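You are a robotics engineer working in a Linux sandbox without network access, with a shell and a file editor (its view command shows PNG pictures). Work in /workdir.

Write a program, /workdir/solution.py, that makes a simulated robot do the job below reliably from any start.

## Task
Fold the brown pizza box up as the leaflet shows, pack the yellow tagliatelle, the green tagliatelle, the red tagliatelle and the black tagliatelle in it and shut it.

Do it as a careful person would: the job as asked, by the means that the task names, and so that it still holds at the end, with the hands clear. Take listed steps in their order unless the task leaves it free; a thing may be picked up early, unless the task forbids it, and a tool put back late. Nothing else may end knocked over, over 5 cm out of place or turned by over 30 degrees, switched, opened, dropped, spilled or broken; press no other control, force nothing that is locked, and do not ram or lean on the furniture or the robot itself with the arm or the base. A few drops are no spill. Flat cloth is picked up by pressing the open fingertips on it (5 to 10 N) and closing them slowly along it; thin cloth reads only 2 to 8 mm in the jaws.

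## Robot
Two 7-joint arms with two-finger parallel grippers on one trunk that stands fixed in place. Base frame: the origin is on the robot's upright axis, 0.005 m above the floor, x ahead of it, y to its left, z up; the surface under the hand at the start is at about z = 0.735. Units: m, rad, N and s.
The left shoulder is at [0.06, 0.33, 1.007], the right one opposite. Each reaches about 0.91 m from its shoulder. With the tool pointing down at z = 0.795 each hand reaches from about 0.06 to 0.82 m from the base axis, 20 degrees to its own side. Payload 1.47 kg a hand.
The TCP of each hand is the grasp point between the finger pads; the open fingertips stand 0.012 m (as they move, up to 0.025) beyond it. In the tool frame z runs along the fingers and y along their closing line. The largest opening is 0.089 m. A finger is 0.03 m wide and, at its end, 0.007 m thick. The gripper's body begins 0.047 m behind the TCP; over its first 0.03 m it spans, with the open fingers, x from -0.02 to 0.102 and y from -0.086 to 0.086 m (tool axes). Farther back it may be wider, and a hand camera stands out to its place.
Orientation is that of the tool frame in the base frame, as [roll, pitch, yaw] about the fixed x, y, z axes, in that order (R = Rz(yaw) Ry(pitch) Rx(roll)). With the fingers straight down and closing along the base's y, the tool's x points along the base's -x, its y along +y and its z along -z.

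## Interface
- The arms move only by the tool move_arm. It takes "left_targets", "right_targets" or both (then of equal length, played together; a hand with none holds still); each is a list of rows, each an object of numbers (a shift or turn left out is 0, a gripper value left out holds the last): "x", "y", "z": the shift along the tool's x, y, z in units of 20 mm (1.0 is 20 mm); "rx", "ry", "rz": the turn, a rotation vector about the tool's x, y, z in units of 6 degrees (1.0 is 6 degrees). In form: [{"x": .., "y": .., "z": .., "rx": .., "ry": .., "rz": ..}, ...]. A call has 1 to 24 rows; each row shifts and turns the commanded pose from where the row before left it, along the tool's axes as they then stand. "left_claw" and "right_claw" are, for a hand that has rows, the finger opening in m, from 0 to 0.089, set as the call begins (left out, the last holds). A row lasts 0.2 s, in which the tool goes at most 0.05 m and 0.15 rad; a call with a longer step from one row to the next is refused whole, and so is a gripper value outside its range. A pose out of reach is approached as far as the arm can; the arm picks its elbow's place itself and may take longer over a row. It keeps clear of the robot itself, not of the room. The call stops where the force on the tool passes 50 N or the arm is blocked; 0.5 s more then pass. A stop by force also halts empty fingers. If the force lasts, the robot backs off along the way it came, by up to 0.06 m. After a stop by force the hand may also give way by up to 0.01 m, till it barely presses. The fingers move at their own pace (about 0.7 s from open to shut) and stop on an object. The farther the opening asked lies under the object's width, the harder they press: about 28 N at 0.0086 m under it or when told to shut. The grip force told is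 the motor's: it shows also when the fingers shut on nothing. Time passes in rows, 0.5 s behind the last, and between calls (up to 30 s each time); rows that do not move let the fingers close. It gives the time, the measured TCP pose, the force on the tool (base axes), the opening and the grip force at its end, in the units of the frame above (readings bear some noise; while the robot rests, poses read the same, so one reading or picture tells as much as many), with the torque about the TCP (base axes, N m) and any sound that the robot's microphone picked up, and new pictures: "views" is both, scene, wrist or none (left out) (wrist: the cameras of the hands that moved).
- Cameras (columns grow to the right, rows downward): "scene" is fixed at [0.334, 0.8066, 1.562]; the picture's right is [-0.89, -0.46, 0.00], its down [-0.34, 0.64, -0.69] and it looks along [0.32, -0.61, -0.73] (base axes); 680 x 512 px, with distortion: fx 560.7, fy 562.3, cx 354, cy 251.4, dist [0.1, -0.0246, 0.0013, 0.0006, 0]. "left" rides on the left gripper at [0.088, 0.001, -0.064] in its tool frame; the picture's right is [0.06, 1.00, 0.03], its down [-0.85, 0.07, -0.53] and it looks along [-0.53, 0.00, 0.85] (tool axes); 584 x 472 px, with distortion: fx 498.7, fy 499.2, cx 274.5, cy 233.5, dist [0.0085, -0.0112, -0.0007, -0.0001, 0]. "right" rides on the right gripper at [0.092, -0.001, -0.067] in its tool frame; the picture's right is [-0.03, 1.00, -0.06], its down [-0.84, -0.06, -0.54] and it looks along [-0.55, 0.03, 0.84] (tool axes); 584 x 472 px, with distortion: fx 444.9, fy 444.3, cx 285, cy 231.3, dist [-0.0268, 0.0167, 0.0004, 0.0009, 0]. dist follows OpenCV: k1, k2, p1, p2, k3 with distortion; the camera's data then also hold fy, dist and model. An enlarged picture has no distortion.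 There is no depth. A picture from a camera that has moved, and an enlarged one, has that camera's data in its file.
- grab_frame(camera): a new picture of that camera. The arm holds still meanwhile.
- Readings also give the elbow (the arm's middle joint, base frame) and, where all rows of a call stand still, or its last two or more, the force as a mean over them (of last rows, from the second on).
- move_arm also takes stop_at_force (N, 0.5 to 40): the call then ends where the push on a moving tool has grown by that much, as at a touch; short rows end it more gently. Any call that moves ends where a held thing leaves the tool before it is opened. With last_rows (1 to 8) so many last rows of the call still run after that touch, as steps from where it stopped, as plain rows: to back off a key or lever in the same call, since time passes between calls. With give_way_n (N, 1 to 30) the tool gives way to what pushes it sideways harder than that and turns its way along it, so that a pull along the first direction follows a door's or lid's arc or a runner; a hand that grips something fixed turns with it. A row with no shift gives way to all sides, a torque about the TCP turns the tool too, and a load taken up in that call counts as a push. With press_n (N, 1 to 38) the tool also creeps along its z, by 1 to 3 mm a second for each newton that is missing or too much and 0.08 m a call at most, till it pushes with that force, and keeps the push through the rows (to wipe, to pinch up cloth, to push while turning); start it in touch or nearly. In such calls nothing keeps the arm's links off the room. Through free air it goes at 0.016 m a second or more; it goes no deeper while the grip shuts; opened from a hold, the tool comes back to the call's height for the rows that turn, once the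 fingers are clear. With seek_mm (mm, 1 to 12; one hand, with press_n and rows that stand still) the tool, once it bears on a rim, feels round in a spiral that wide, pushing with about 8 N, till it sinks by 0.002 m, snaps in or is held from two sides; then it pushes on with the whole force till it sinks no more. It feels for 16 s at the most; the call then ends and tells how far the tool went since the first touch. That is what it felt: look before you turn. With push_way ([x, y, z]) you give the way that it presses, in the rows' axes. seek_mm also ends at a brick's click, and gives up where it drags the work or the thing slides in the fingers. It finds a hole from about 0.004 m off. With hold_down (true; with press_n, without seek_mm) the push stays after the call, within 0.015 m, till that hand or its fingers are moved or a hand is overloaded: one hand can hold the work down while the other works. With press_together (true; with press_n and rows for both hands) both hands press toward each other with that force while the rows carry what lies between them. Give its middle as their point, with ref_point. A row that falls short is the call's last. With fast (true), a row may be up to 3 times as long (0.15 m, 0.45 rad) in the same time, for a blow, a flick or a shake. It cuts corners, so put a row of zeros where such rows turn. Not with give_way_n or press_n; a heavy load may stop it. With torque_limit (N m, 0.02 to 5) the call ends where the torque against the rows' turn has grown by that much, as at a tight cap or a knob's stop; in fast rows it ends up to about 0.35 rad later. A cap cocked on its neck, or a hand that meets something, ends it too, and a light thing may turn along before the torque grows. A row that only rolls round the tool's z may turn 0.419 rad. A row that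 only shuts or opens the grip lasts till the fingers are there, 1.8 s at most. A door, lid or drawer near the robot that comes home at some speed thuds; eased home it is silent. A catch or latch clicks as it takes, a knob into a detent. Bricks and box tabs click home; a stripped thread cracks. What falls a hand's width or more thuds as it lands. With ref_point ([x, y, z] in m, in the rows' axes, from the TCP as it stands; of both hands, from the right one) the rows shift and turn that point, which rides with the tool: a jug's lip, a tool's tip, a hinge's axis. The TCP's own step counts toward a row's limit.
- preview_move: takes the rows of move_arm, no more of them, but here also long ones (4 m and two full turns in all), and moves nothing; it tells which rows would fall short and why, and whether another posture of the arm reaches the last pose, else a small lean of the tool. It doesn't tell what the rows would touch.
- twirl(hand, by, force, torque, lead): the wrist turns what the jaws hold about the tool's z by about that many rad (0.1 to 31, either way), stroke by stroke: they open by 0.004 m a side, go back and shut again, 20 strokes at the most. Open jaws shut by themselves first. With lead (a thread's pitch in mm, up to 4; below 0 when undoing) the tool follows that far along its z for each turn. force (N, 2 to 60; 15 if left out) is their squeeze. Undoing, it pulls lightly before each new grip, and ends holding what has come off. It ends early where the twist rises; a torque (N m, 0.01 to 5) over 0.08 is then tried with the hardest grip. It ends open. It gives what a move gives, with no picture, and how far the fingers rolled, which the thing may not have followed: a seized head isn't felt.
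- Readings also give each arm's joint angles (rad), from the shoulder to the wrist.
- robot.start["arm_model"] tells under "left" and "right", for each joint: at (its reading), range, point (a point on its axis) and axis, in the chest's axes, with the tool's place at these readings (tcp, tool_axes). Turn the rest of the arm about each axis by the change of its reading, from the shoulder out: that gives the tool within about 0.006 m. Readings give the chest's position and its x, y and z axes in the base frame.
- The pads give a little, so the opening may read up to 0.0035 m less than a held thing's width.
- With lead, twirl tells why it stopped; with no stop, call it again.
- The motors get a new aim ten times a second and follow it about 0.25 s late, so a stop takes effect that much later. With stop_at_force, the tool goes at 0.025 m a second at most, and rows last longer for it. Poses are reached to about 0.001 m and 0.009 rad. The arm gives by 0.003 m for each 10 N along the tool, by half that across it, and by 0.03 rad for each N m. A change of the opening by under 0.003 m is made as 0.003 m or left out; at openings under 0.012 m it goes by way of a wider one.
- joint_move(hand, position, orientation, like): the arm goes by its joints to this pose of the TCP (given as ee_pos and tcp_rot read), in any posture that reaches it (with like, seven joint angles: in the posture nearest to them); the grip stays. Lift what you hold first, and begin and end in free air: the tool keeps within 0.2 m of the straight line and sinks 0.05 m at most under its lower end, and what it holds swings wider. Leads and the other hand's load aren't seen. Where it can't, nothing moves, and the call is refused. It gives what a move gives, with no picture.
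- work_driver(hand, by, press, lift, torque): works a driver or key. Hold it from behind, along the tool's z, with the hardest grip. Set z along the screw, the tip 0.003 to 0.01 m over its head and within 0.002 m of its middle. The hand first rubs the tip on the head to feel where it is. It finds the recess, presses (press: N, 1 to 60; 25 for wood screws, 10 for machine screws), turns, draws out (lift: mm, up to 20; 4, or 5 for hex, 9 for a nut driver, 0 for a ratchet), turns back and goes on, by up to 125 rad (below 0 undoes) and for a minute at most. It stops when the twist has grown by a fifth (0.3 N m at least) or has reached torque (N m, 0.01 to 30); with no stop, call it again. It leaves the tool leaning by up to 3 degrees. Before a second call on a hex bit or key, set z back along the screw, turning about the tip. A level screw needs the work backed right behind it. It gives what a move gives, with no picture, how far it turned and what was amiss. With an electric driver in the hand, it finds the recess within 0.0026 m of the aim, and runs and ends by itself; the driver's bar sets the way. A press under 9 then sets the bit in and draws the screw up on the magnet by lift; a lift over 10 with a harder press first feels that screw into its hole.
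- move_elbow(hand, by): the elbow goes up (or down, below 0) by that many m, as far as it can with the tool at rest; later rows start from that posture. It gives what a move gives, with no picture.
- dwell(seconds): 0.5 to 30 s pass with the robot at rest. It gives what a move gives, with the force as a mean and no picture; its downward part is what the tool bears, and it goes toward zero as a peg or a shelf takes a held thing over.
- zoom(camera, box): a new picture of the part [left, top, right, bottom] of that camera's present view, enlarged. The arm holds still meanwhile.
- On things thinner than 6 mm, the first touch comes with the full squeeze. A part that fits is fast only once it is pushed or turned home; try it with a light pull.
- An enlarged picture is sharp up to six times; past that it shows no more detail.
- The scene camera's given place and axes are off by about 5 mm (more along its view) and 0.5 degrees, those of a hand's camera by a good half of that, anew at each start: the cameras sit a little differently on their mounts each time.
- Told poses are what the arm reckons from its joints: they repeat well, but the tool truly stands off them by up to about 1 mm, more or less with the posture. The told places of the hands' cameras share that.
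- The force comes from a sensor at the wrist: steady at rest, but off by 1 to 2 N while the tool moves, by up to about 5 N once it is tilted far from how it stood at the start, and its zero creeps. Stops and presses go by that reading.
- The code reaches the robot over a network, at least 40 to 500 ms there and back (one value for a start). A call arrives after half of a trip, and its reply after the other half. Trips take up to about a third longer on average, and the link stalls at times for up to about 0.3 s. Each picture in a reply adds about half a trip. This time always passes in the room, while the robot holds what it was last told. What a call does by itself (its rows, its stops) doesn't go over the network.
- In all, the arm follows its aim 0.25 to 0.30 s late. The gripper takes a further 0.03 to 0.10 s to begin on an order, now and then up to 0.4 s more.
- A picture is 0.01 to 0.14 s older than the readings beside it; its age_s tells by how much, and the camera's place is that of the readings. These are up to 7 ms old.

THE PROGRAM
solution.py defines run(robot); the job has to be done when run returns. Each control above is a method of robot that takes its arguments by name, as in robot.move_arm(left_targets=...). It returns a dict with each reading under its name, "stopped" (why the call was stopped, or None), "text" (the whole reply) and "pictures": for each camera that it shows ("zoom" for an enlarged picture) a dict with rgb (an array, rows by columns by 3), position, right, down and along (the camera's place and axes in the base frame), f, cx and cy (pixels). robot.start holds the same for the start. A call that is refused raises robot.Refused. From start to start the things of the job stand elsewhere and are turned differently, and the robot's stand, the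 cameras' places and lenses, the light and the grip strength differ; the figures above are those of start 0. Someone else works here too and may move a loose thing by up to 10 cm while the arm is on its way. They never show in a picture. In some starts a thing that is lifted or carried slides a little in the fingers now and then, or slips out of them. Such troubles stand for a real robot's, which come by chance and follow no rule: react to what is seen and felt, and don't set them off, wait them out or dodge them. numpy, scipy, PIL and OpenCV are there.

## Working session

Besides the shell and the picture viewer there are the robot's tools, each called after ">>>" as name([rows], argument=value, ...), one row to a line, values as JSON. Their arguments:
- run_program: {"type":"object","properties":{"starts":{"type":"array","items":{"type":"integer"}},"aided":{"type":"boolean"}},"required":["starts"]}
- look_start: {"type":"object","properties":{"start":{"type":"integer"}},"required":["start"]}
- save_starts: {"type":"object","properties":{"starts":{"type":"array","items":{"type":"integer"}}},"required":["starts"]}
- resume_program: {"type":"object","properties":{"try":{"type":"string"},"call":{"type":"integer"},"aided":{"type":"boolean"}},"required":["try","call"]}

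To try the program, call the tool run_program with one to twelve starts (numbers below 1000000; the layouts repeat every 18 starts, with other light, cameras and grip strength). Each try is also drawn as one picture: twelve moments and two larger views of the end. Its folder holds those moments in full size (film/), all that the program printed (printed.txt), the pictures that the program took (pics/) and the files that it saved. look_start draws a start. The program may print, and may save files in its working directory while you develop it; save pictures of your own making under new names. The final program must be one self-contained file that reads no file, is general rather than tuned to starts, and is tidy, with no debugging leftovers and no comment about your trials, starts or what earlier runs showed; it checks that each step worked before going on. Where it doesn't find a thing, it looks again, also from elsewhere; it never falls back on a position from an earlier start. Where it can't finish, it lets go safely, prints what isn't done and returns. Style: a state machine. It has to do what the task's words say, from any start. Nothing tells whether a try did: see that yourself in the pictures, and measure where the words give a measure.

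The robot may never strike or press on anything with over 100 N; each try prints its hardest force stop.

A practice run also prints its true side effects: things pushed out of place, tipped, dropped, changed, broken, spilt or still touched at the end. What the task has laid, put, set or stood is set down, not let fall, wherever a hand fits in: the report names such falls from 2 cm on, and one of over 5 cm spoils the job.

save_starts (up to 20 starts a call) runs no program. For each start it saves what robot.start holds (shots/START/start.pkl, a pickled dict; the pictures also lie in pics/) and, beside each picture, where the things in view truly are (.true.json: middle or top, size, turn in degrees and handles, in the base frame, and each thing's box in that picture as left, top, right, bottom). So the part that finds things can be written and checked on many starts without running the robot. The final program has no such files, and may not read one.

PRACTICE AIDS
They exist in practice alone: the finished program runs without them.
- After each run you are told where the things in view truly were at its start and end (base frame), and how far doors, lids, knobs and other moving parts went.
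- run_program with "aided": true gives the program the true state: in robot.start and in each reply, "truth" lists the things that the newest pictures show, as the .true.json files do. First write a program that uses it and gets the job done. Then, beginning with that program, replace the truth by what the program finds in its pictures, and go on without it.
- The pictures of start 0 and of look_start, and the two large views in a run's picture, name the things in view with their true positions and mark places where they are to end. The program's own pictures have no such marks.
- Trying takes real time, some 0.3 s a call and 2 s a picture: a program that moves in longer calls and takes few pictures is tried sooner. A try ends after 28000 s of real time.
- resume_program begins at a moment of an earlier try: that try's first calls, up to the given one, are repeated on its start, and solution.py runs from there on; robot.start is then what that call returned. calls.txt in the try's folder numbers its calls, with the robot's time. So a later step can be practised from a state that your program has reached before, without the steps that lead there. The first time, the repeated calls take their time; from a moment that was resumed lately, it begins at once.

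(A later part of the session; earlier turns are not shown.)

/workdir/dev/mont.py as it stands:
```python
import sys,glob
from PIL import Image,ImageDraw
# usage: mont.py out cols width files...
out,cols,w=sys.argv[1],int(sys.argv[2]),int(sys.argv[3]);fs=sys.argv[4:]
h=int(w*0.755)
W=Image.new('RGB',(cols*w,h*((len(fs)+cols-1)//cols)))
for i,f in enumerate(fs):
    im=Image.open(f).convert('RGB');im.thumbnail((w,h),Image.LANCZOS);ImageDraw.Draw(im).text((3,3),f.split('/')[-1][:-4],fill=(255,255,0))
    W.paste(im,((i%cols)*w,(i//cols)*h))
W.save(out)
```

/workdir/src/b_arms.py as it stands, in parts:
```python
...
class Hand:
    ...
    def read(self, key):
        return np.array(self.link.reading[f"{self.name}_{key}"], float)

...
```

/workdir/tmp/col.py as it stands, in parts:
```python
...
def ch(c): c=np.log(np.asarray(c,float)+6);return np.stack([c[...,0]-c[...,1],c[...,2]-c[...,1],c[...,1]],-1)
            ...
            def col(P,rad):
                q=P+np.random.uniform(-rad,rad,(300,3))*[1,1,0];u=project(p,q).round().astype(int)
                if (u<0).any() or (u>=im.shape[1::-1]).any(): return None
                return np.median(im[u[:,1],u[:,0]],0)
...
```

```bash
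cd /workdir && cat dev/r_die.py dev/r_close.py dev/r_survey.py; for r in 023 024 025 028; do echo "=== $r"; sed -n '/^def run/,$p' runs/${r}_start5/solution.py; done
```

```text
def lid_axes(b): return vec(0,cos(b),sin(b)),vec(0,-sin(b),cos(b))
def tool(z,x): return np.column_stack([x,np.cross(z,x),z])
HB=vec(0,86.5,1.5)
def run(robot):
    s=Job(Spy(robot));L,R=s.left,s.right
    s.box.origin[2]=741.3
    def die(sx,b,front,back,up=0,t=24):
        u,n=lid_axes(b);z=-u*cos(t)-sx*X*sin(t);o=sx*X*cos(t)-u*sin(t)
        f,k=[o*p[0]+n*p[1] for p in (front,back)]
        x=np.cross(unit(f-k),z)
        return s.pose(HB+(268+up-86.5)*u+77*sx*X+(f+k)/2+16*sx*x,tool(z,x))
    try:
        for sx in (1,-1):
            f,k=(15,26),(-7,-3)
            if sx>0: L.spin(90)
            L.travel([die(sx,20,f,k,110,0)],36);note(s,'above',L)
            L.travel([die(sx,20,f,k,0,0)],step=25);note(s,'under',L)
            L.follow([die(sx,b,f,k,0,0) for b in span(20,78,6)]);note(s,'upright',L)
            L.follow([die(sx,78,(-3,30),(-12,-2),0,12)],32,step=4);note(s,'90',L)
            L.follow([die(sx,78,(-22,30),(-22,-2))],step=4);note(s,'120',L)
            L.follow([die(sx,78,(-26,12),(-26,-2))],14,step=4);note(s,'150',L)
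            L.follow([die(sx,78,(-32,12),(-32,-2))],step=4);note(s,'160',L)
            L.follow([die(sx,78,(-32,5),(-32,-2))],0,rest=2);note(s,'crush',L)
            shot(s,'die',(0,86,170),170)
            L.follow([die(sx,78,(-16,34),(-16,-2))],36,rest=1);note(s,'open',L)
            L.travel([die(sx,78,f,k,0,0)]+[die(sx,b,f,k,0,0) for b in span(78,20,6)]+[die(sx,20,f,k,110,0)]);note(s,'out',L)
        def flap(b,t,r):
            u,n=lid_axes(b);w=u*cos(t)+n*sin(t)
            return s.pose(HB+(305-86.5)*u+r*w,tool(-w,X))
        L.travel([flap(34,0,80)],89)
        L.travel([flap(34,0,20+12)],step=25);note(s,'around',L)
        L.follow([],0,rest=1);note(s,'pinch',L)
        L.follow([flap(b,0,20) for b in span(34,22,5)]);note(s,'low',L)
        for t0,t1 in ((0,45),(45,90),(90,110)):
            L.follow([flap(22,t,20) for t in span(t0,t1,7.5)]);note(s,f'flap {t1}',L)
        L.follow([flap(22+12*k,110-55*k,20) for k in span(0,1,.125)]);note(s,f'back',L)
        L.follow([],24,rest=1);note(s,'open',L)
        L.travel([flap(34,55,90)]);note(s,'out',L)
        s.let_go(R)
    except Failed as e: log(e)
    shot(s,'end',(0,100,60),260)
def lid_axes(b): return vec(0,cos(b),sin(b)),vec(0,-sin(b),cos(b))
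def tool(z,x): return np.column_stack([x,np.cross(z,x),z])
HB=vec(0,86.5,1.5);HL=HB+53*Z
def run(robot):
    s=Job(Spy(robot));L,R=s.left,s.right
    s.box.origin[2]=741.3
    def under(b):
        lean=np.interp(b,[20,90],[50,45]);T=downward(180,lean,Y);u,n=lid_axes(b)
        return s.pose(HB+203*u-11*n,T)
    def over(b,r,more=0):
        T=downward(180,np.interp(b,[90,100,160],[45,50,20]),Y);u,n=lid_axes(b)
        return s.pose(HL+r*u-(1.5-more+6.3*abs(T[:,1]@n))*n,T)
    def flap(b,t,more=0):
        T=downward(0,45,-Y);u,n=lid_axes(b+t)
        return s.pose(HL+165.5*lid_axes(b)[0]+23*u-(1.5-more)*n-6.3*T[:,1],T)
    try:
        L.travel([s.pose((0,370,190),downward(180)),s.pose((0,370,100),downward(180,50,Y)),under(18)],0);note(s,'under',L)
        s.hold(R,(0,-84),downward(0,35,-Y),0,100) if 0 else None
        s.hover(R,(0,-95,40),downward(0,40,-Y),100)
        L.follow([under(b) for b in span(18,88,6)]);note(s,'upright',L,R)
        L.follow([over(100,150),over(105,90),over(110,40)],step=12);note(s,'down',L,R)
        L.follow([over(b,36,2) for b in span(110,145,5)]);note(s,'145',L,R)
        R.travel([s.pose((0,-170,60),downward(0,45,-Y)),s.pose((0,-170,140),downward(0,45,-Y))]);note(s,'away',L,R)
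        L.follow([over(b,36,4) for b in span(145,158,4)],rest=1);note(s,'158',L,R)
        err=over(158,36)[0]-L.tip;log(err)
        L.follow([(L.aim_tip+err[2]*Z,L.aim_axes)],rest=1);note(s,'158',L,R)
        s.locate()
        R.travel([flap(158,54,25)])
        R.follow([flap(158,t) for t in span(50,80,7)],step=8);note(s,'flap',L,R)
        def both(pairs):
            l,r=[],[]
            for a,b in pairs:
                l+=L.rows([a]);r+=R.rows([b])
                l+=[{}]*(len(r)-len(l));r+=[{}]*(len(l)-len(r))
            s.link.move(left_targets=l,right_targets=r)
        both([(over(158,36,2+6*k),flap(158,80+28*k,3*k)) for k in span(0,1,.2)]);note(s,'flap',L,R)
        both([(over(158+6*k,36,8),flap(158+6*k,108-2*k,3)) for k in span(0,1,.2)]);note(s,'flap',L,R)
        both([(over(164+4*k,36,8),flap(164+4*k,106-3*k,3)) for k in span(0,1,.2)]);note(s,'flap',L,R)
        R.travel([s.pose((0,-105,70),downward(0,45,-Y)),s.pose((0,-100,125),downward(0,20,-Y)),s.pose((0,-55,120),downward(0,20,-Y))]);note(s,'off',L,R)
        R.follow([s.pose((0,-58,62),downward(0,20,-Y))],step=5);note(s,'down',L,R)
        s.let_go(L)
        R.press(-Z,20,rest=8);note(s,'pressed',R)
        s.let_go(R)
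        R.travel([s.pose((0,-150,200),downward(0))]);L.travel([s.pose((-100,300,200),downward(180))]);note(s,'end')
        s.link.robot.dwell(seconds=10);note(s,'end')
    except Failed as e: log(e)
    shot(s,'end',(0,0,60),190)
def run(robot):
    s=Job(Spy(robot));L,R=s.left,s.right
    out=[robot.start]
    def both(a,b,**k):
        l,r=L.rows([a]),R.rows([b]);l+=[{}]*(len(r)-len(l));r+=[{}]*(len(l)-len(r))
        s.link.move(left_targets=l+[{}],right_targets=r+[{}],**k);out.append(s.link.reading)
    both((vec(330,270,1090),downward(0,10,X)),(vec(340,-200,1090),downward(0,8,X)),views='both')
    L.spin(90);L.travel([s.pose((0,-60,290),downward(90,10,Y))],rest=1,views='wrist');out.append(s.link.reading)
    L.spin(180);L.travel([s.pose((0,220,290),downward(270,10,-Y))],rest=1,views='wrist');out.append(s.link.reading)
    R.travel([s.pose((-110,-130,230),downward(10))],rest=1,views='wrist');out.append(s.link.reading)
    pickle.dump(out,open('survey.pkl','wb'))
=== 023
def run(robot):
    s=Job(Spy(robot));L,R=s.left,s.right
    s.box.origin[2]=741.3
    try:
        for sx in (1,):
            s.locate()
            L.travel([s.pose((160*sx,0,70),downward(0))])
            s.fold(L,vec(81.5*sx,-20,0),sx*X,54,downward(0),140,70,55*Y)
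            L.travel([s.pose((130*sx,60,100),downward(0))])
        s.locate()
        for sx in (1,-1): s.ear(L,sx,1,downward(0),170)
        s.let_go(R)
        s.hold(R,(0,-175),downward(0,35,-Y),15,70)
        s.locate()
        for sx in (-1,1): s.ear(L,sx,-1,downward(0),170)
        for sx in (1,-1): s.nudge(L,sx,downward(0))
        s.let_go(R);s.locate()
        R.travel([s.pose((0,-220,70),downward(0,20,-Y))])
        s.hold(L,(0,50),downward(0,20,Y),31,100);s.locate()
        s.pry(R,vec(0,-140,0),-Y,60,downward(0),20,60,TIP_THICKNESS,0,50);s.locate()
        s.front(R,downward(0))
        s.roll(R)
        s.let_go(L);L.travel([s.pose((-200,200,150),downward(0))])
    except Failed as e: log(e)
    shot(s,'end',(0,-20,30),150)
=== 024
def run(robot):
    s=Job(Spy(robot));L,R=s.left,s.right
    s.box.origin[2]=741.3
    try:
        R.follow([s.pose((0,-75,20),downward(0)),s.pose((0,-75,7),downward(0))],32,step=4);note(s,'low',R)
        for w,z in ((25,8),(18,10),(12,12),(0,14)):
            R.follow([s.pose((0,-88+max(w,9)/2,z),downward(0))],w,step=1.5);note(s,f'pinch {w}',R)
        R.follow([s.pose((0,-83.5,22),downward(0))],step=1.5);note(s,f'lift',R)
        R.follow([s.pose((0,-83.5,2),downward(0))],step=1.5);note(s,f'down',R)
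        R.follow([s.pose((0,-83.5,12),downward(0))],step=3)
        R.follow([],40,rest=3);note(s,'open',R)
        R.travel([s.pose((0,-83.5,90),downward(0))]);note(s,'up',R)
        s.let_go(L);L.travel([s.pose((-200,200,150),downward(0))])
    except Failed as e: log(e)
    shot(s,'end',(0,-60,30),110)
=== 025
def run(robot):
    s=Job(Spy(robot));L,R=s.left,s.right
    s.box.origin[2]=741.3
    try:
        s.home();s.locate()
        s.raise_back();s.locate()
        shot(s,'back',(0,100,60),260)
        L.travel([s.pose((-150,420,200),downward(0))])
        T=downward(0,30,-Y)
        lid=lambda a,up=0:s.pose(vec(10,86.5,1.5)+140*vec(0,cos(a),sin(a))+(10+up)*vec(0,-sin(a),cos(a)),T)
        R.travel([lid(60,10)])
        R.follow([lid(a) for a in span(60,2,6)]);note(s,'laid',R)
        s.hold(R,(10,226),T,33,0)
        shot(s,'laid',(0,100,60),260)
        for sx in (1,-1):
            h=vec(77*sx,226,0)
            L.travel([s.pose((150*sx,330,130),downward(0))])
            s.pry(L,h,sx*X,46.3,downward(0),21 if sx>0 else 14,60)
            s.fold(L,h,sx*X,46.3,downward(0),172,80,52*Y)
            L.travel([s.pose((130*sx,330,130),downward(0))])
        h=vec(10,305,0)
        L.travel([s.pose((0,400,130),downward(0))])
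        s.pry(L,h,Y,45,downward(270),21,60)
        s.fold(L,h,Y,45,downward(270),110,45)
        s.let_go(R)
        R.travel([lid(a) for a in span(20,60,6)]);R.travel([s.pose((0,-100,150),T)]);note(s,'up',R)
    except Failed as e: log(e)
    shot(s,'end',(0,100,60),260)
=== 028
def run(robot):
    s=Job(Spy(robot));L,R=s.left,s.right
    s.box.origin[2]=741.3
    def grip(sx,b,t,depth=265,r=44):
        u,n=lid_axes(b);w=sx*X*cos(t)+n*sin(t)
        return s.pose(HB+(depth-86.5)*u+77*sx*X+r*w,tool(-u,w))
    try:
        s.hold(R,(0,20),downward(0,28,-Y),28,100)
        b=38
        for sx in (-1,1):
            if sx>0:
                L.spin(110)
            L.travel([grip(sx,b,0,385)],89);note(s,'above',L)
            L.travel([grip(sx,b,0)],step=25);note(s,'around',L)
            L.follow([],0,rest=1);note(s,'pinch',L)
            for t0,t1 in ((0,45),(45,90),(90,110),(110,125),(125,135)):
                L.follow([grip(sx,b,t) for t in span(t0,t1,7.5)]);note(s,f'spin {t1}',L)
            shot(s,'spun',(0,200,120),170)
            L.follow([grip(sx,b,t) for t in span(135,70,7.5)]);note(s,f'back',L)
            L.follow([],24,rest=1);note(s,'open',L)
            L.travel([grip(sx,b,70,385,55)],step=25);note(s,'out',L)
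    except Failed as e: log(e)
    shot(s,'end',(0,100,60),260)
```

```bash
cd /workdir && cat tmp/col.py; cat dev/lib0.py | head -60; ls runs | tr '\n' ' '; sed -n '/^def run/,$p' runs/015_start5/solution.py
```

```text
import sys;sys.path.insert(0,'dev')
from lib0 import *
W=np.full((700,1400,3),255,np.uint8)
def ch(c): c=np.log(np.asarray(c,float)+6);return np.stack([c[...,0]-c[...,1],c[...,2]-c[...,1],c[...,1]],-1)
for i in range(9):
    S=pickle.load(open(f'runs/033_start{i}/survey.pkl','rb'))
    T=S[1]['truth'];b=[t for t in T if t['name']=='brown pizza box'][0];c=np.array(b['centre'])
    for r in S[1:]:
        for n,p in r['pictures'].items():
            im=cv2.GaussianBlur(p['rgb'],(0,0),1.0);C=ch(im)
            g=C[...,0]+C[...,1]*0.5
            tab=np.median(C[(g<-0.18)&(C[...,0]<0)&(im[...,1]>45)],0)
            def col(P,rad):
                q=P+np.random.uniform(-rad,rad,(300,3))*[1,1,0];u=project(p,q).round().astype(int)
                if (u<0).any() or (u>=im.shape[1::-1]).any(): return None
                return np.median(im[u[:,1],u[:,0]],0)
            items=[col(c,.05)]+[col(np.array(t['centre']),.014) for t in T if t['name']=='tagliatelle']
            tc=np.exp([tab[0]+tab[2],tab[2],tab[1]+tab[2]])-6
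            for k in items+[tc]:
                if k is None: continue
                for off,v in ((0,ch(k)),(700,ch(k)-tab)):
                    cv2.circle(W,(int(off+200+v[0]*250),int(200-v[1]*250)),4,tuple(int(x) for x in k),-1)
for off in (0,700):
    for v in np.arange(-2,2.1,.5):
        cv2.line(W,(int(off+200+v*250),0),(int(off+200+v*250),700),(0,0,0) if v==0 else (200,200,200)) if -0.8<v<2 else 0
        cv2.line(W,(off,int(200-v*250)),(off+700,int(200-v*250)),(0,0,0) if v==0 else (200,200,200))
Image.fromarray(W[:600]).save('tmp/m.png')
import numpy as np, cv2, pickle, time
from PIL import Image
from scipy.spatial.transform import Rotation as Rot
DOWN=np.array([[-1.,0,0],[0,1,0],[0,0,-1]])
def rz(a): return Rot.from_euler('z',a,degrees=True).as_matrix()
def ry(a): return Rot.from_euler('y',a,degrees=True).as_matrix()
def rx(a): return Rot.from_euler('x',a,degrees=True).as_matrix()
def project(pic,P):
    P=np.atleast_2d(P)-pic['position']
    c=np.stack([P@pic['right'],P@pic['down'],P@pic['along']],-1)
    x,y=c[...,0]/c[...,2],c[...,1]/c[...,2]
    if pic.get('dist') is not None:
        k1,k2,p1,p2,k3=pic['dist'];r2=x*x+y*y;k=1+k1*r2+k2*r2**2+k3*r2**3
        x,y=x*k+2*p1*x*y+p2*(r2+2*x*x),y*k+p1*(r2+2*y*y)+2*p2*x*y
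    return np.stack([pic['f']*x+pic['cx'],pic.get('fy',pic['f'])*y+pic['cy']],-1)
class Arms:
    def __init__(s,robot):
        s.robot=robot;s.r=robot.start;s.cmd={};s.sync();s.n=0
        s.scene=robot.start.get('pictures',{}).get('scene') or robot.grab_frame(camera='scene')['pictures']['scene']
    def meas(s,h): return np.array(s.r[h+'_ee_pos']),Rot.from_euler('xyz',s.r[h+'_tcp_rot']).as_matrix()
    def sync(s,hs=('left','right')):
        for h in hs: s.cmd[h]=s.meas(h)
    def play(s,paths,claw={},**kw):
        n=len(next(iter(paths.values())))
        for i in range(0,n,24):
            a=dict(kw)
            for h,path in paths.items():
                p,R=s.cmd[h];rows=[]
                for q,Q in path[i:i+24]:
                    d=R.T@(q-p)/0.02;w=np.degrees(Rot.from_matrix(R.T@Q).as_rotvec())/6
                    rows.append(dict(zip(('x','y','z','rx','ry','rz'),map(float,[*d,*w]))));p,R=q,Q
                s.cmd[h]=(p,R);a[h+'_targets']=rows
                if h in claw:a[h+'_claw']=claw[h]
            s.r=s.robot.move_arm(**a)
            if s.r['stopped']:
                s.sync(paths);return s.r
        return s.r
    def go(s,claw={},step=0.04,turn=0.14,kw={},**goal):
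        n=1
        for h,(q,Q) in goal.items():
            p,R=s.cmd[h];n=max(n,int(np.ceil(np.linalg.norm(np.array(q)-p)/step)),int(np.ceil(Rot.from_matrix(R.T@Q).magnitude()/turn)))
        paths={}
        for h,(q,Q) in goal.items():
            p,R=s.cmd[h];w=Rot.from_matrix(R.T@Q).as_rotvec()
            paths[h]=[(p+(np.array(q)-p)*k/n,R@Rot.from_rotvec(w*k/n).as_matrix()) for k in range(1,n+1)]
        return s.play(paths,claw,**kw)
    def snap(s,name,P,half):
        u=project(s.scene,P)[0];d=np.linalg.norm(np.array(P)-s.scene['position']);w=half/d*s.scene['f']
        r=s.robot.zoom(camera='scene',box=[int(max(0,u[0]-w)),int(max(0,u[1]-w*.75)),int(min(679,u[0]+w)),int(min(511,u[1]+w*.75))])
        Image.fromarray(r['pictures']['zoom']['rgb']).save(name+'.png');pickle.dump(r['pictures']['zoom'],open(name+'.pkl','wb'));return r
LOG=open('log.txt','w') if __name__!='lib0' else None
def log(*a):
    LOG.write(' '.join(str(x) for x in a)+'\n');LOG.flush()
def tip_len(w):
    y=0.035465-(0.0889-w)/2
    return 0.012-0.042039+np.sqrt(0.055**2-y*y)
SH={'left side':'Ls','right side':'Rs','left front ear':'LFe','right front ear':'RFe','left back ear':'LBe','right back ear':'RBe','front wall':'F','wall top':'T','inner wall':'I','back wall':'B','lid':'Lid','left lid wing':'Lw','right lid wing':'Rw'}
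class Ex(Arms):
    def __init__(s,robot):
        super().__init__(robot);s.w={h:s.r[h+'_gripper_width'] for h in s.cmd};s.frame()
002_start4 003_start4 004_start13 005_start5 006_start5 007_start5 008_start5 009_start5 010_start5 011_start5 012_start4 013_start4 014_start5 015_start5 016_start5 017_start5 018_start5 019_start5 020_start5 021_start5 022_start5 023_start5 024_start5 025_start5 026_start5 027_start5 028_start5 029_start5 030_start5 031_start5 032_start5 033_start0 033_start1 033_start2 033_start3 033_start4 033_start5 033_start6 033_start7 033_start8 def run(robot):
    s=Job(Spy(robot));L,R=s.left,s.right
    try:
        s.slide(Frame(s.box.world((-35,20,0)),s.box.yaw))
        s.hold(R,(0,-20),downward(0,35,-Y),33,60)
        for sx in (1,-1):
            s.locate()
            s.fold(L,vec(81.5*sx,-20,0),sx*X,54,downward(0),130,60,20,130,45*Y)
            L.travel([s.pose((130*sx,60,130),downward(0)),s.pose((-160,60,130),downward(0))])
        s.locate()
        for sx in (-1,1): s.ear(L,sx,1,downward(0),140)
        L.travel([s.pose((0,200,120),downward(0))])
    except Failed as e: log(e)
    shot(s,'ears')
```

```bash
cd /workdir && python3 dev/mont.py tmp/m.png 6 330 $(for i in $(seq 0 17); do echo shots/$i/pics/000_scene.png; done) && python3 - <<'E'
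import pickle
S=pickle.load(open('runs/033_start0/survey.pkl','rb'))
for t in S[1]['truth']: print(t)
E
```

```text
{'name': 'brown pizza box', 'centre': [0.629, 0.198, 0.737], 'size': [0.163, 0.173, 0.003], 'yaw': -15.0, 'tilt': 0, 'foot_top_z': [0.735, 0.738]}
{'name': 'tagliatelle', 'centre': [0.782, -0.044, 0.748], 'size': [0.054, 0.052, 0.025], 'yaw': 110.0, 'tilt': 0, 'foot_top_z': [0.735, 0.761]}
{'name': 'brown pizza box inside', 'top': [0.629, 0.2, 0.738], 'size': [0.136, 0.136], 'yaw': -15.0}
{'name': 'tagliatelle', 'centre': [0.484, -0.199, 0.748], 'size': [0.054, 0.052, 0.025], 'yaw': 35.0, 'tilt': 0, 'foot_top_z': [0.735, 0.761]}
{'name': 'tagliatelle', 'centre': [0.632, -0.234, 0.748], 'size': [0.054, 0.052, 0.025], 'yaw': 165.0, 'tilt': 0, 'foot_top_z': [0.735, 0.761]}
{'name': 'tagliatelle', 'centre': [0.65, -0.148, 0.748], 'size': [0.054, 0.052, 0.025], 'yaw': -124.0, 'tilt': 0, 'foot_top_z': [0.735, 0.761]}
{'name': 'brown pizza box left side', 'centre': [0.524, 0.226, 0.737], 'moves': 'turns', 'axis': [0.26, 0.97, 0.0], 'pivot': [0.55, 0.219, 0.737], 'now': -0.0, 'shut_open': [90.0, 0.0]}
{'name': 'brown pizza box left front ear', 'centre': [0.496, 0.117, 0.737], 'handles': [[0.5, 0.092, 0.737]], 'moves': 'turns', 'axis': [-0.97, 0.26, 0.0], 'pivot': [0.503, 0.146, 0.737], 'now': -0.0, 'shut_open': [90.0, 0.0]}
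{'name': 'brown pizza box left back ear', 'centre': [0.553, 0.335, 0.737], 'handles': [[0.569, 0.354, 0.737]], 'moves': 'turns', 'axis': [0.97, -0.26, 0.0], 'pivot': [0.545, 0.306, 0.737], 'now': 0.0, 'shut_open': [90.0, 0.0]}
```

View /workdir/tmp/m.png

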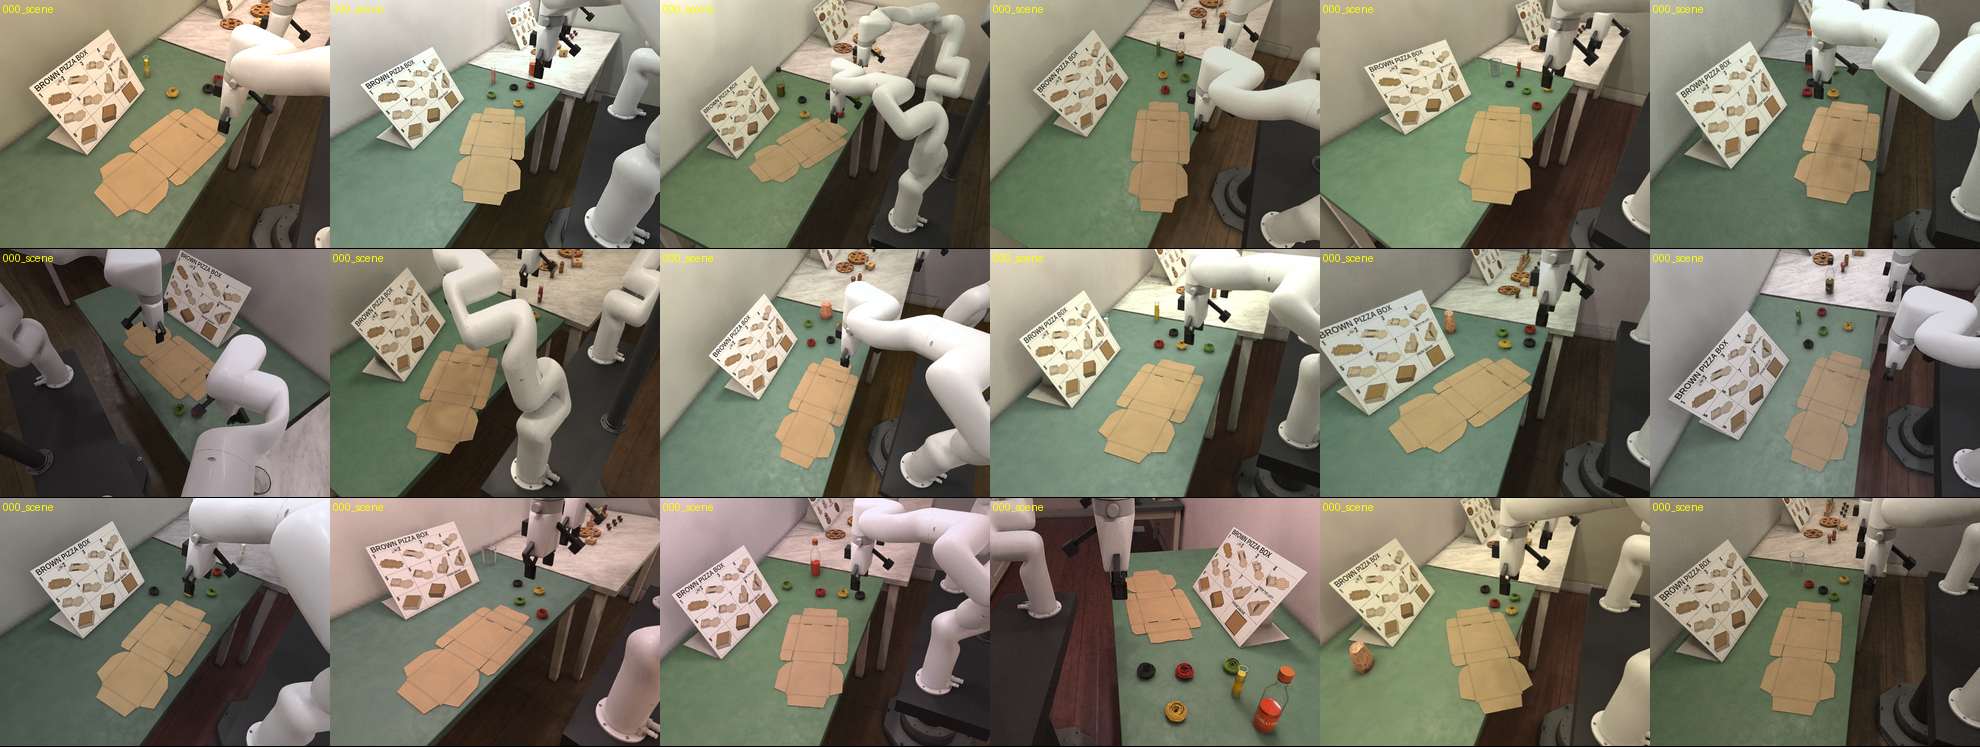

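```bash
cd /workdir && python3 - <<'E'
import pickle,numpy as np,cv2
from PIL import Image
rows=[]
for i in (0,2,6):
    S=pickle.load(open(f'runs/033_start{i}/survey.pkl','rb'))
    ims=[cv2.resize(p['rgb'],(390,315)) for r in S[1:] for n,p in r['pictures'].items() if n!='scene']
    rows.append(np.hstack(ims))
Image.fromarray(np.vstack(rows)).save('tmp/m.png')
for i in range(9):
    S=pickle.load(open(f'runs/033_start{i}/survey.pkl','rb'))
    print(i,[(n,p['rgb'].shape[:2],round(p['f']),p.get('model')) for n,p in S[1]['pictures'].items()])
E
```

```text
0 [('scene', (512, 680), 561, 'radial'), ('right', (472, 584), 445, 'radial'), ('left', (472, 584), 499, 'radial')]
1 [('scene', (512, 680), 459, 'radial'), ('right', (472, 584), 399, 'radial'), ('left', (472, 584), 404, 'radial')]
2 [('scene', (512, 680), 686, 'radial'), ('right', (472, 584), 406, 'radial'), ('left', (472, 584), 407, 'radial')]
3 [('scene', (512, 680), 443, 'radial'), ('right', (472, 584), 481, 'radial'), ('left', (472, 584), 454, 'radial')]
4 [('scene', (512, 680), 465, 'radial'), ('right', (472, 584), 406, 'radial'), ('left', (472, 584), 416, 'radial')]
5 [('scene', (512, 680), 686, 'radial'), ('right', (472, 584), 396, 'radial'), ('left', (472, 584), 447, 'radial')]
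6 [('scene', (512, 680), 471, 'radial'), ('right', (472, 584), 432, 'radial'), ('left', (472, 584), 424, 'radial')]
7 [('scene', (512, 680), 684, 'radial'), ('right', (472, 584), 410, 'radial'), ('left', (472, 584), 401, 'radial')]
8 [('scene', (512, 680), 459, 'radial'), ('right', (472, 584), 463, 'radial'), ('left', (472, 584), 485, 'radial')]
```

View /workdir/tmp/m.png

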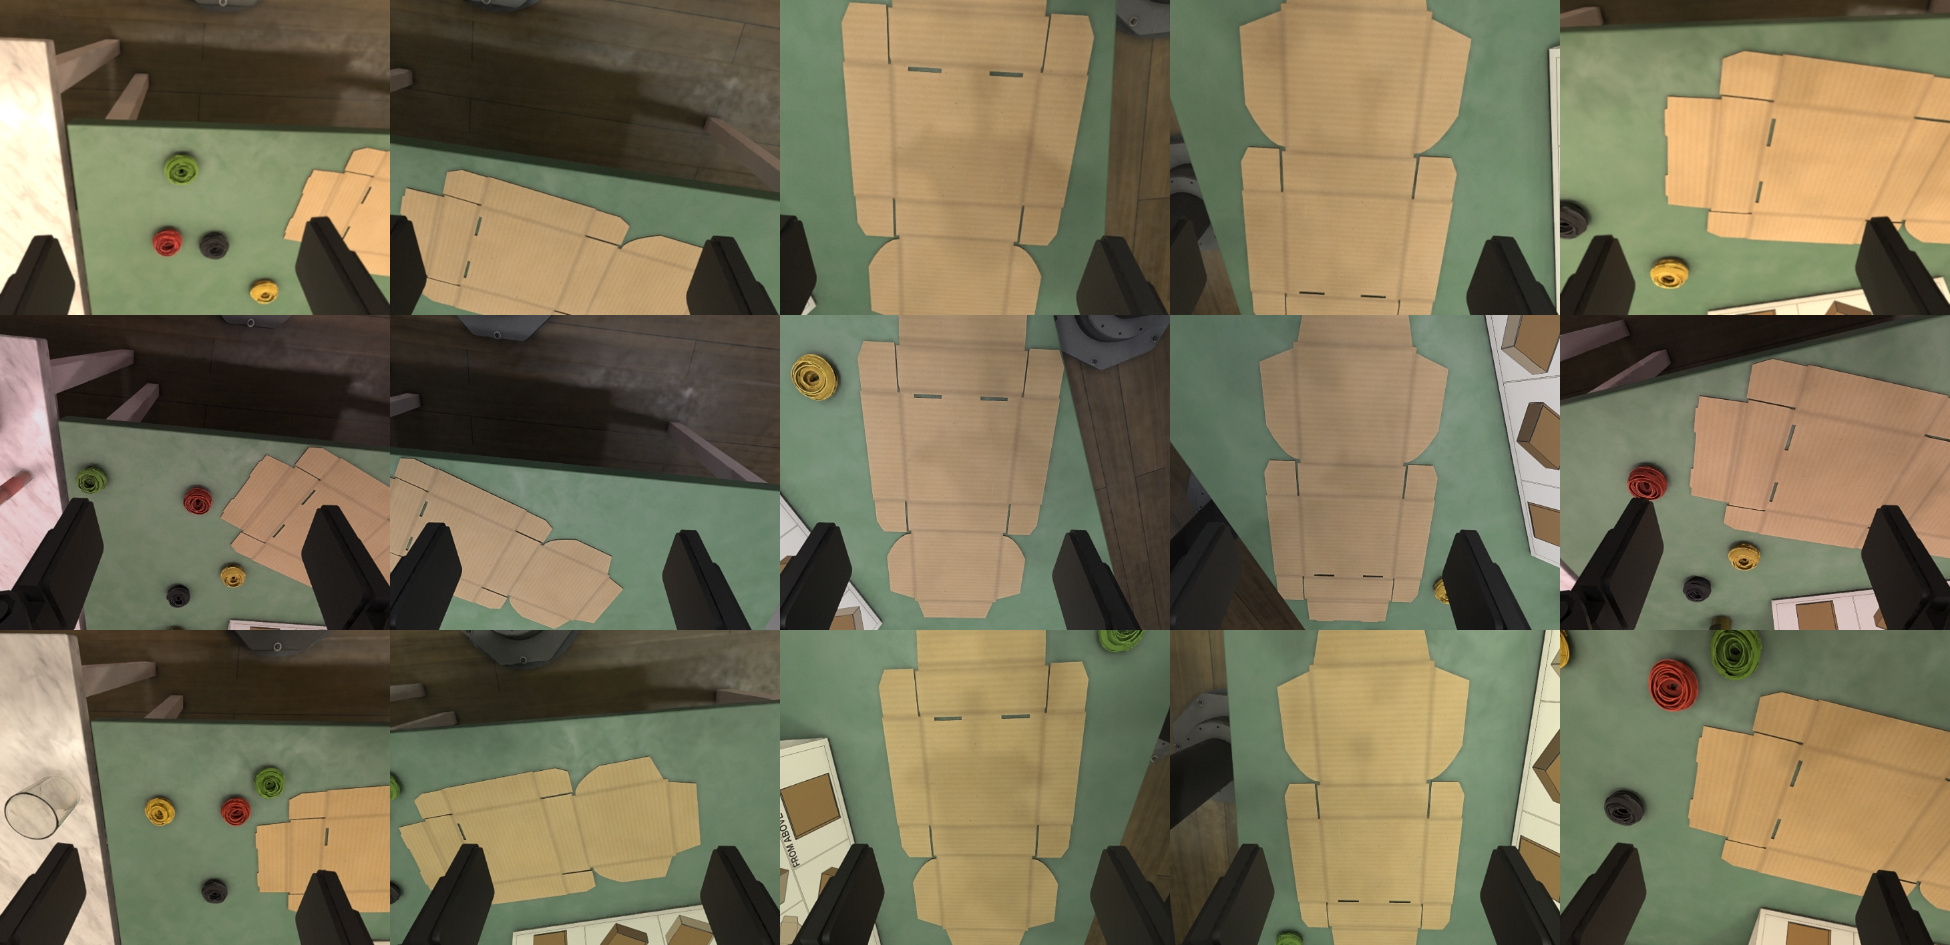

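```bash
cd /workdir && python3 - <<'E'
import re
s=open('tmp/col.py').read()
s=s.replace("tab=np.median(C[(g<-0.18)&(C[...,0]<0)&(im[...,1]>45)],0)","ok=im[...,1]>60;q=np.percentile(C[...,0][ok],8);tab=np.median(C[ok&(C[...,0]<q+0.08)],0)")
s=s.replace("for k in items+[tc]:","if i in(0,2,5,7): print(i,n,tab.round(2),None if items[0] is None else (ch(items[0])-tab).round(2),items[0])\n            for k in items+[tc]:")
open('tmp/col.py','w').write(s)
E
python3 tmp/col.py
```

```text
0 scene [-0.09 -0.26  4.9 ] [ 0.35 -0.12  0.27] [221. 170. 115.]
0 right [-0.09 -0.3   5.07] None None
0 left [-0.17 -0.23  4.89] [ 0.36 -0.08  0.22] [194. 160. 115.]
0 left [-0.18 -0.24  4.88] [ 0.37 -0.1   0.13] [173. 143. 100.]
0 left [-0.17 -0.24  4.91] [ 0.36 -0.1   0.16] [186. 154. 108.]
0 right [-0.1  -0.31  5.06] [ 0.34 -0.1   0.18] [233. 182. 119.]
2 scene [-0.15 -0.3   4.89] [ 0.32 -0.04  0.13] [173.  145.  102.5]
2 right [-0.07 -0.19  4.84] [ 0.16  0.09 -1.32] [31. 28. 25.]
2 left [-0.18 -0.17  4.95] [ 0.34 -0.05  0.1 ] [177. 150. 119.]
2 left [-0.17 -0.17  4.97] [ 0.33 -0.07  0.03] [169. 143. 111.]
2 left [-0.18 -0.17  4.84] [ 0.34 -0.07  0.07] [155.  130.5 101. ]
2 right [-0.07 -0.19  4.93] [ 0.32 -0.07  0.06] [181. 140. 107.]
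5 scene [-0.17 -0.19  4.78] [ 0.34 -0.1   0.37] [199. 167. 123.]
5 right [-0.12 -0.13  4.88] None None
5 left [-0.09 -0.11  4.84] [ 0.3  -0.13  0.37] [220. 177. 137.]
5 left [-0.08 -0.1   4.91] [ 0.29 -0.16  0.18] [195. 157. 120.]
5 left [-0.07 -0.1   4.93] [ 0.28 -0.15  0.29] [221. 178. 137.]
5 right [-0.12 -0.13  4.84] [ 0.36 -0.14  0.35] [221. 173. 130.]
7 scene [-0.19 -0.25  4.73] [ 0.41 -0.09  0.27] [178. 142. 100.]
7 right [-0.32 -0.22  5.03] None None
7 left [-0.22 -0.17  4.74] [ 0.39 -0.01  0.31] [178. 149. 123.]
7 left [-0.2  -0.16  4.84] [ 0.37 -0.03  0.15] [167.5 140.  114. ]
7 left [-0.21 -0.16  4.81] [ 0.38 -0.03  0.28] [186. 156. 128.]
7 right [-0.34 -0.23  5.  ] [ 0.43 -0.04  0.22] [196. 178. 135.]
```

View /workdir/tmp/m.png

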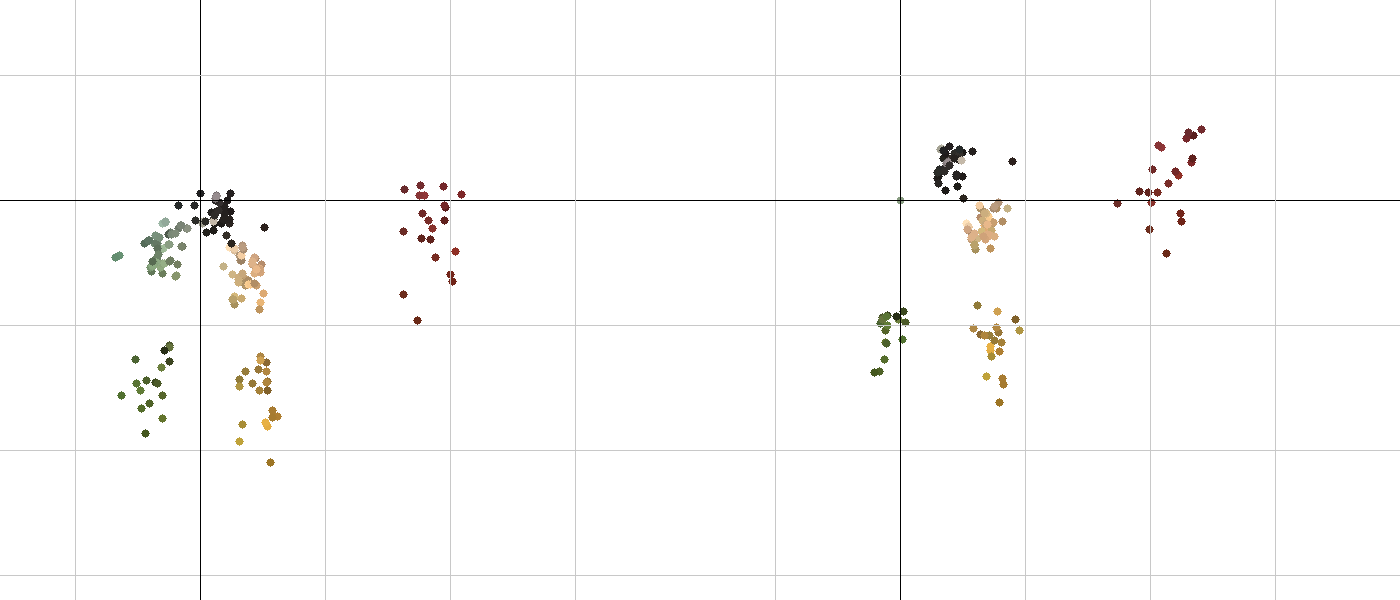

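>>> save_starts(starts=[100,101,102,103,104,105,106,107,108,109,110,111,112,113,114,115,116,117])

```text
shots/100: start.pkl, pics/000_scene.true.json, pics/000_right.true.json, pics/000_left.true.json
shots/101: start.pkl, pics/000_scene.true.json, pics/000_right.true.json, pics/000_left.true.json
shots/102: start.pkl, pics/000_scene.true.json, pics/000_right.true.json, pics/000_left.true.json
shots/103: start.pkl, pics/000_scene.true.json, pics/000_right.true.json, pics/000_left.true.json
shots/104: start.pkl, pics/000_scene.true.json, pics/000_right.true.json, pics/000_left.true.json
shots/105: start.pkl, pics/000_scene.true.json, pics/000_right.true.json, pics/000_left.true.json
shots/106: start.pkl, pics/000_scene.true.json, pics/000_right.true.json, pics/000_left.true.json
shots/107: start.pkl, pics/000_scene.true.json, pics/000_right.true.json, pics/000_left.true.json
shots/108: start.pkl, pics/000_scene.true.json, pics/000_right.true.json, pics/000_left.true.json
shots/109: start.pkl, pics/000_scene.true.json, pics/000_right.true.json, pics/000_left.true.json
shots/110: start.pkl, pics/000_scene.true.json, pics/000_right.true.json, pics/000_left.true.json
shots/111: start.pkl, pics/000_scene.true.json, pics/000_right.true.json, pics/000_left.true.json
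shots/112: start.pkl, pics/000_scene.true.json, pics/000_right.true.json, pics/000_left.true.json
shots/113: start.pkl, pics/000_scene.true.json, pics/000_right.true.json, pics/000_left.true.json
shots/114: start.pkl, pics/000_scene.true.json, pics/000_right.true.json, pics/000_left.true.json
shots/115: start.pkl, pics/000_scene.true.json, pics/000_right.true.json, pics/000_left.true.json
shots/116: start.pkl, pics/000_scene.true.json, pics/000_right.true.json, pics/000_left.true.json
shots/117: start.pkl, pics/000_scene.true.json, pics/000_right.true.json, pics/000_left.true.json
```

```bash
cd /workdir && python3 - <<'E'
import json,glob,pickle,numpy as np
def T(i):
    o=[]
    for f in glob.glob(f'shots/{i}/pics/*.true.json'):
        j=json.load(open(f)); o+= j if isinstance(j,list) else [x for v in j.values() if isinstance(v,list) for x in v]
    return o
for i in range(100,118):
    for k in (i%18,i):
        t=T(k);b=[x for x in t if x['name']=='brown pizza box']
        n=[x for x in t if x['name']=='tagliatelle']
        s=pickle.load(open(f'shots/{k}/start.pkl','rb'))
        print(k,b and (b[0]['centre'],b[0]['size'][:2],b[0]['yaw']),n and n[0]['size'],np.round(s['left_ee_pos'],2),end=' | ')
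    print()
E
python3 dev/mont.py tmp/m.png 6 330 $(for i in $(seq 108 117) $(seq 100 107); do echo shots/$i/pics/000_scene.png; done)
```

```text
10 ([0.612, 0.286, 0.732], [0.163, 0.173], -24.0) [0.055, 0.054, 0.027] [0.43 0.23 1.05] | 100 ([0.612, 0.286, 0.732], [0.163, 0.173], -24.0) [0.055, 0.054, 0.027] [0.4  0.23 1.04] | 
11 ([0.609, 0.142, 0.739], [0.163, 0.173], -5.0) [0.051, 0.05, 0.025] [0.43 0.16 1.02] | 101 ([0.609, 0.142, 0.739], [0.163, 0.173], -5.0) [0.051, 0.05, 0.025] [0.44 0.15 1.02] | 
12 ([0.527, 0.175, 0.738], [0.163, 0.173], 4.0) [0.048, 0.047, 0.025] [0.44 0.14 1.03] | 102 ([0.527, 0.175, 0.738], [0.163, 0.173], 4.0) [0.048, 0.047, 0.025] [0.44 0.14 1.03] | 
13 ([0.556, 0.299, 0.743], [0.163, 0.173], 1.0) [0.048, 0.047, 0.025] [0.39 0.25 1.06] | 103 ([0.556, 0.299, 0.743], [0.163, 0.173], 1.0) [0.048, 0.047, 0.025] [0.39 0.25 1.06] | 
14 ([0.545, 0.279, 0.74], [0.163, 0.173], 17.0) [0.051, 0.05, 0.027] [0.38 0.26 1.05] | 104 ([0.545, 0.279, 0.74], [0.163, 0.173], 17.0) [0.051, 0.05, 0.027] [0.51 0.38 1.04] | 
15 ([0.525, 0.303, 0.739], [0.163, 0.173], 6.0) [0.055, 0.053, 0.026] [0.38 0.26 1.08] | 105 ([0.525, 0.303, 0.739], [0.163, 0.173], 6.0) [0.055, 0.053, 0.026] [0.39 0.25 1.05] | 
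16 ([0.562, 0.093, 0.734], [0.163, 0.173], 34.0) [0.052, 0.051, 0.028] [0.44 0.13 1.03] | 106 ([0.562, 0.093, 0.734], [0.163, 0.173], 34.0) [0.052, 0.051, 0.028] [0.53 0.13 0.97] | 
17 ([0.629, 0.185, 0.731], [0.163, 0.173], 11.0) [0.049, 0.048, 0.026] [0.43 0.18 1.01] | 107 ([0.629, 0.185, 0.731], [0.163, 0.173], 11.0) [0.049, 0.048, 0.026] [0.43 0.17 1.04] | 
0 ([0.629, 0.198, 0.737], [0.163, 0.173], -15.0) [0.054, 0.052, 0.025] [0.45 0.22 0.97] | 108 ([0.629, 0.198, 0.737], [0.163, 0.173], -15.0) [0.054, 0.052, 0.025] [0.44 0.16 1.04] | 
1 ([0.544, 0.11, 0.744], [0.163, 0.173], 20.0) [0.05, 0.049, 0.025] [0.39 0.04 1.06] | 109 ([0.544, 0.11, 0.744], [0.163, 0.173], 20.0) [0.05, 0.049, 0.025] [0.46 0.06 0.98] | 
2 ([0.604, 0.055, 0.75], [0.163, 0.173], -28.0) [0.052, 0.05, 0.026] [0.46 0.08 1.02] | 110 ([0.604, 0.055, 0.75], [0.163, 0.173], -28.0) [0.052, 0.05, 0.026] [0.39 0.03 1.06] | 
3 ([0.606, 0.094, 0.743], [0.163, 0.173], 16.0) [0.05, 0.048, 0.027] [0.45 0.12 1.01] | 111 ([0.606, 0.094, 0.743], [0.163, 0.173], 16.0) [0.05, 0.048, 0.027] [0.37 0.12 1.07] | 
4 ([0.61, 0.265, 0.74], [0.163, 0.173], 29.0) [0.048, 0.046, 0.026] [0.43 0.25 1.04] | 112 ([0.61, 0.265, 0.74], [0.163, 0.173], 29.0) [0.048, 0.046, 0.026] [0.4  0.23 1.06] | 
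5 ([0.506, 0.111, 0.743], [0.163, 0.173], 4.0) [0.048, 0.047, 0.027] [0.57 0.21 0.98] | 113 ([0.506, 0.111, 0.743], [0.163, 0.173], 4.0) [0.048, 0.047, 0.027] [0.45 0.12 0.97] | 
6 ([0.558, 0.108, 0.738], [0.163, 0.173], 11.0) [0.049, 0.048, 0.024] [0.45 0.12 1.01] | 114 ([0.558, 0.108, 0.738], [0.163, 0.173], 11.0) [0.049, 0.048, 0.024] [0.45 0.1  1.05] | 
7 ([0.502, 0.117, 0.736], [0.163, 0.173], 21.0) [0.054, 0.052, 0.025] [0.54 0.02 1.03] | 115 ([0.502, 0.117, 0.736], [0.163, 0.173], 21.0) [0.054, 0.052, 0.025] [0.46 0.08 0.99] | 
8 ([0.529, 0.171, 0.736], [0.163, 0.173], 4.0) [0.048, 0.047, 0.026] [0.44 0.15 1.04] | 116 ([0.529, 0.171, 0.736], [0.163, 0.173], 4.0) [0.048, 0.047, 0.026] [0.61 0.21 0.98] | 
9 ([0.561, 0.304, 0.74], [0.163, 0.173], 2.0) [0.047, 0.046, 0.027] [0.45 0.31 1.03] | 117 ([0.561, 0.304, 0.74], [0.163, 0.173], 2.0) [0.047, 0.046, 0.027] [0.5  0.32 1.  ] | 
```

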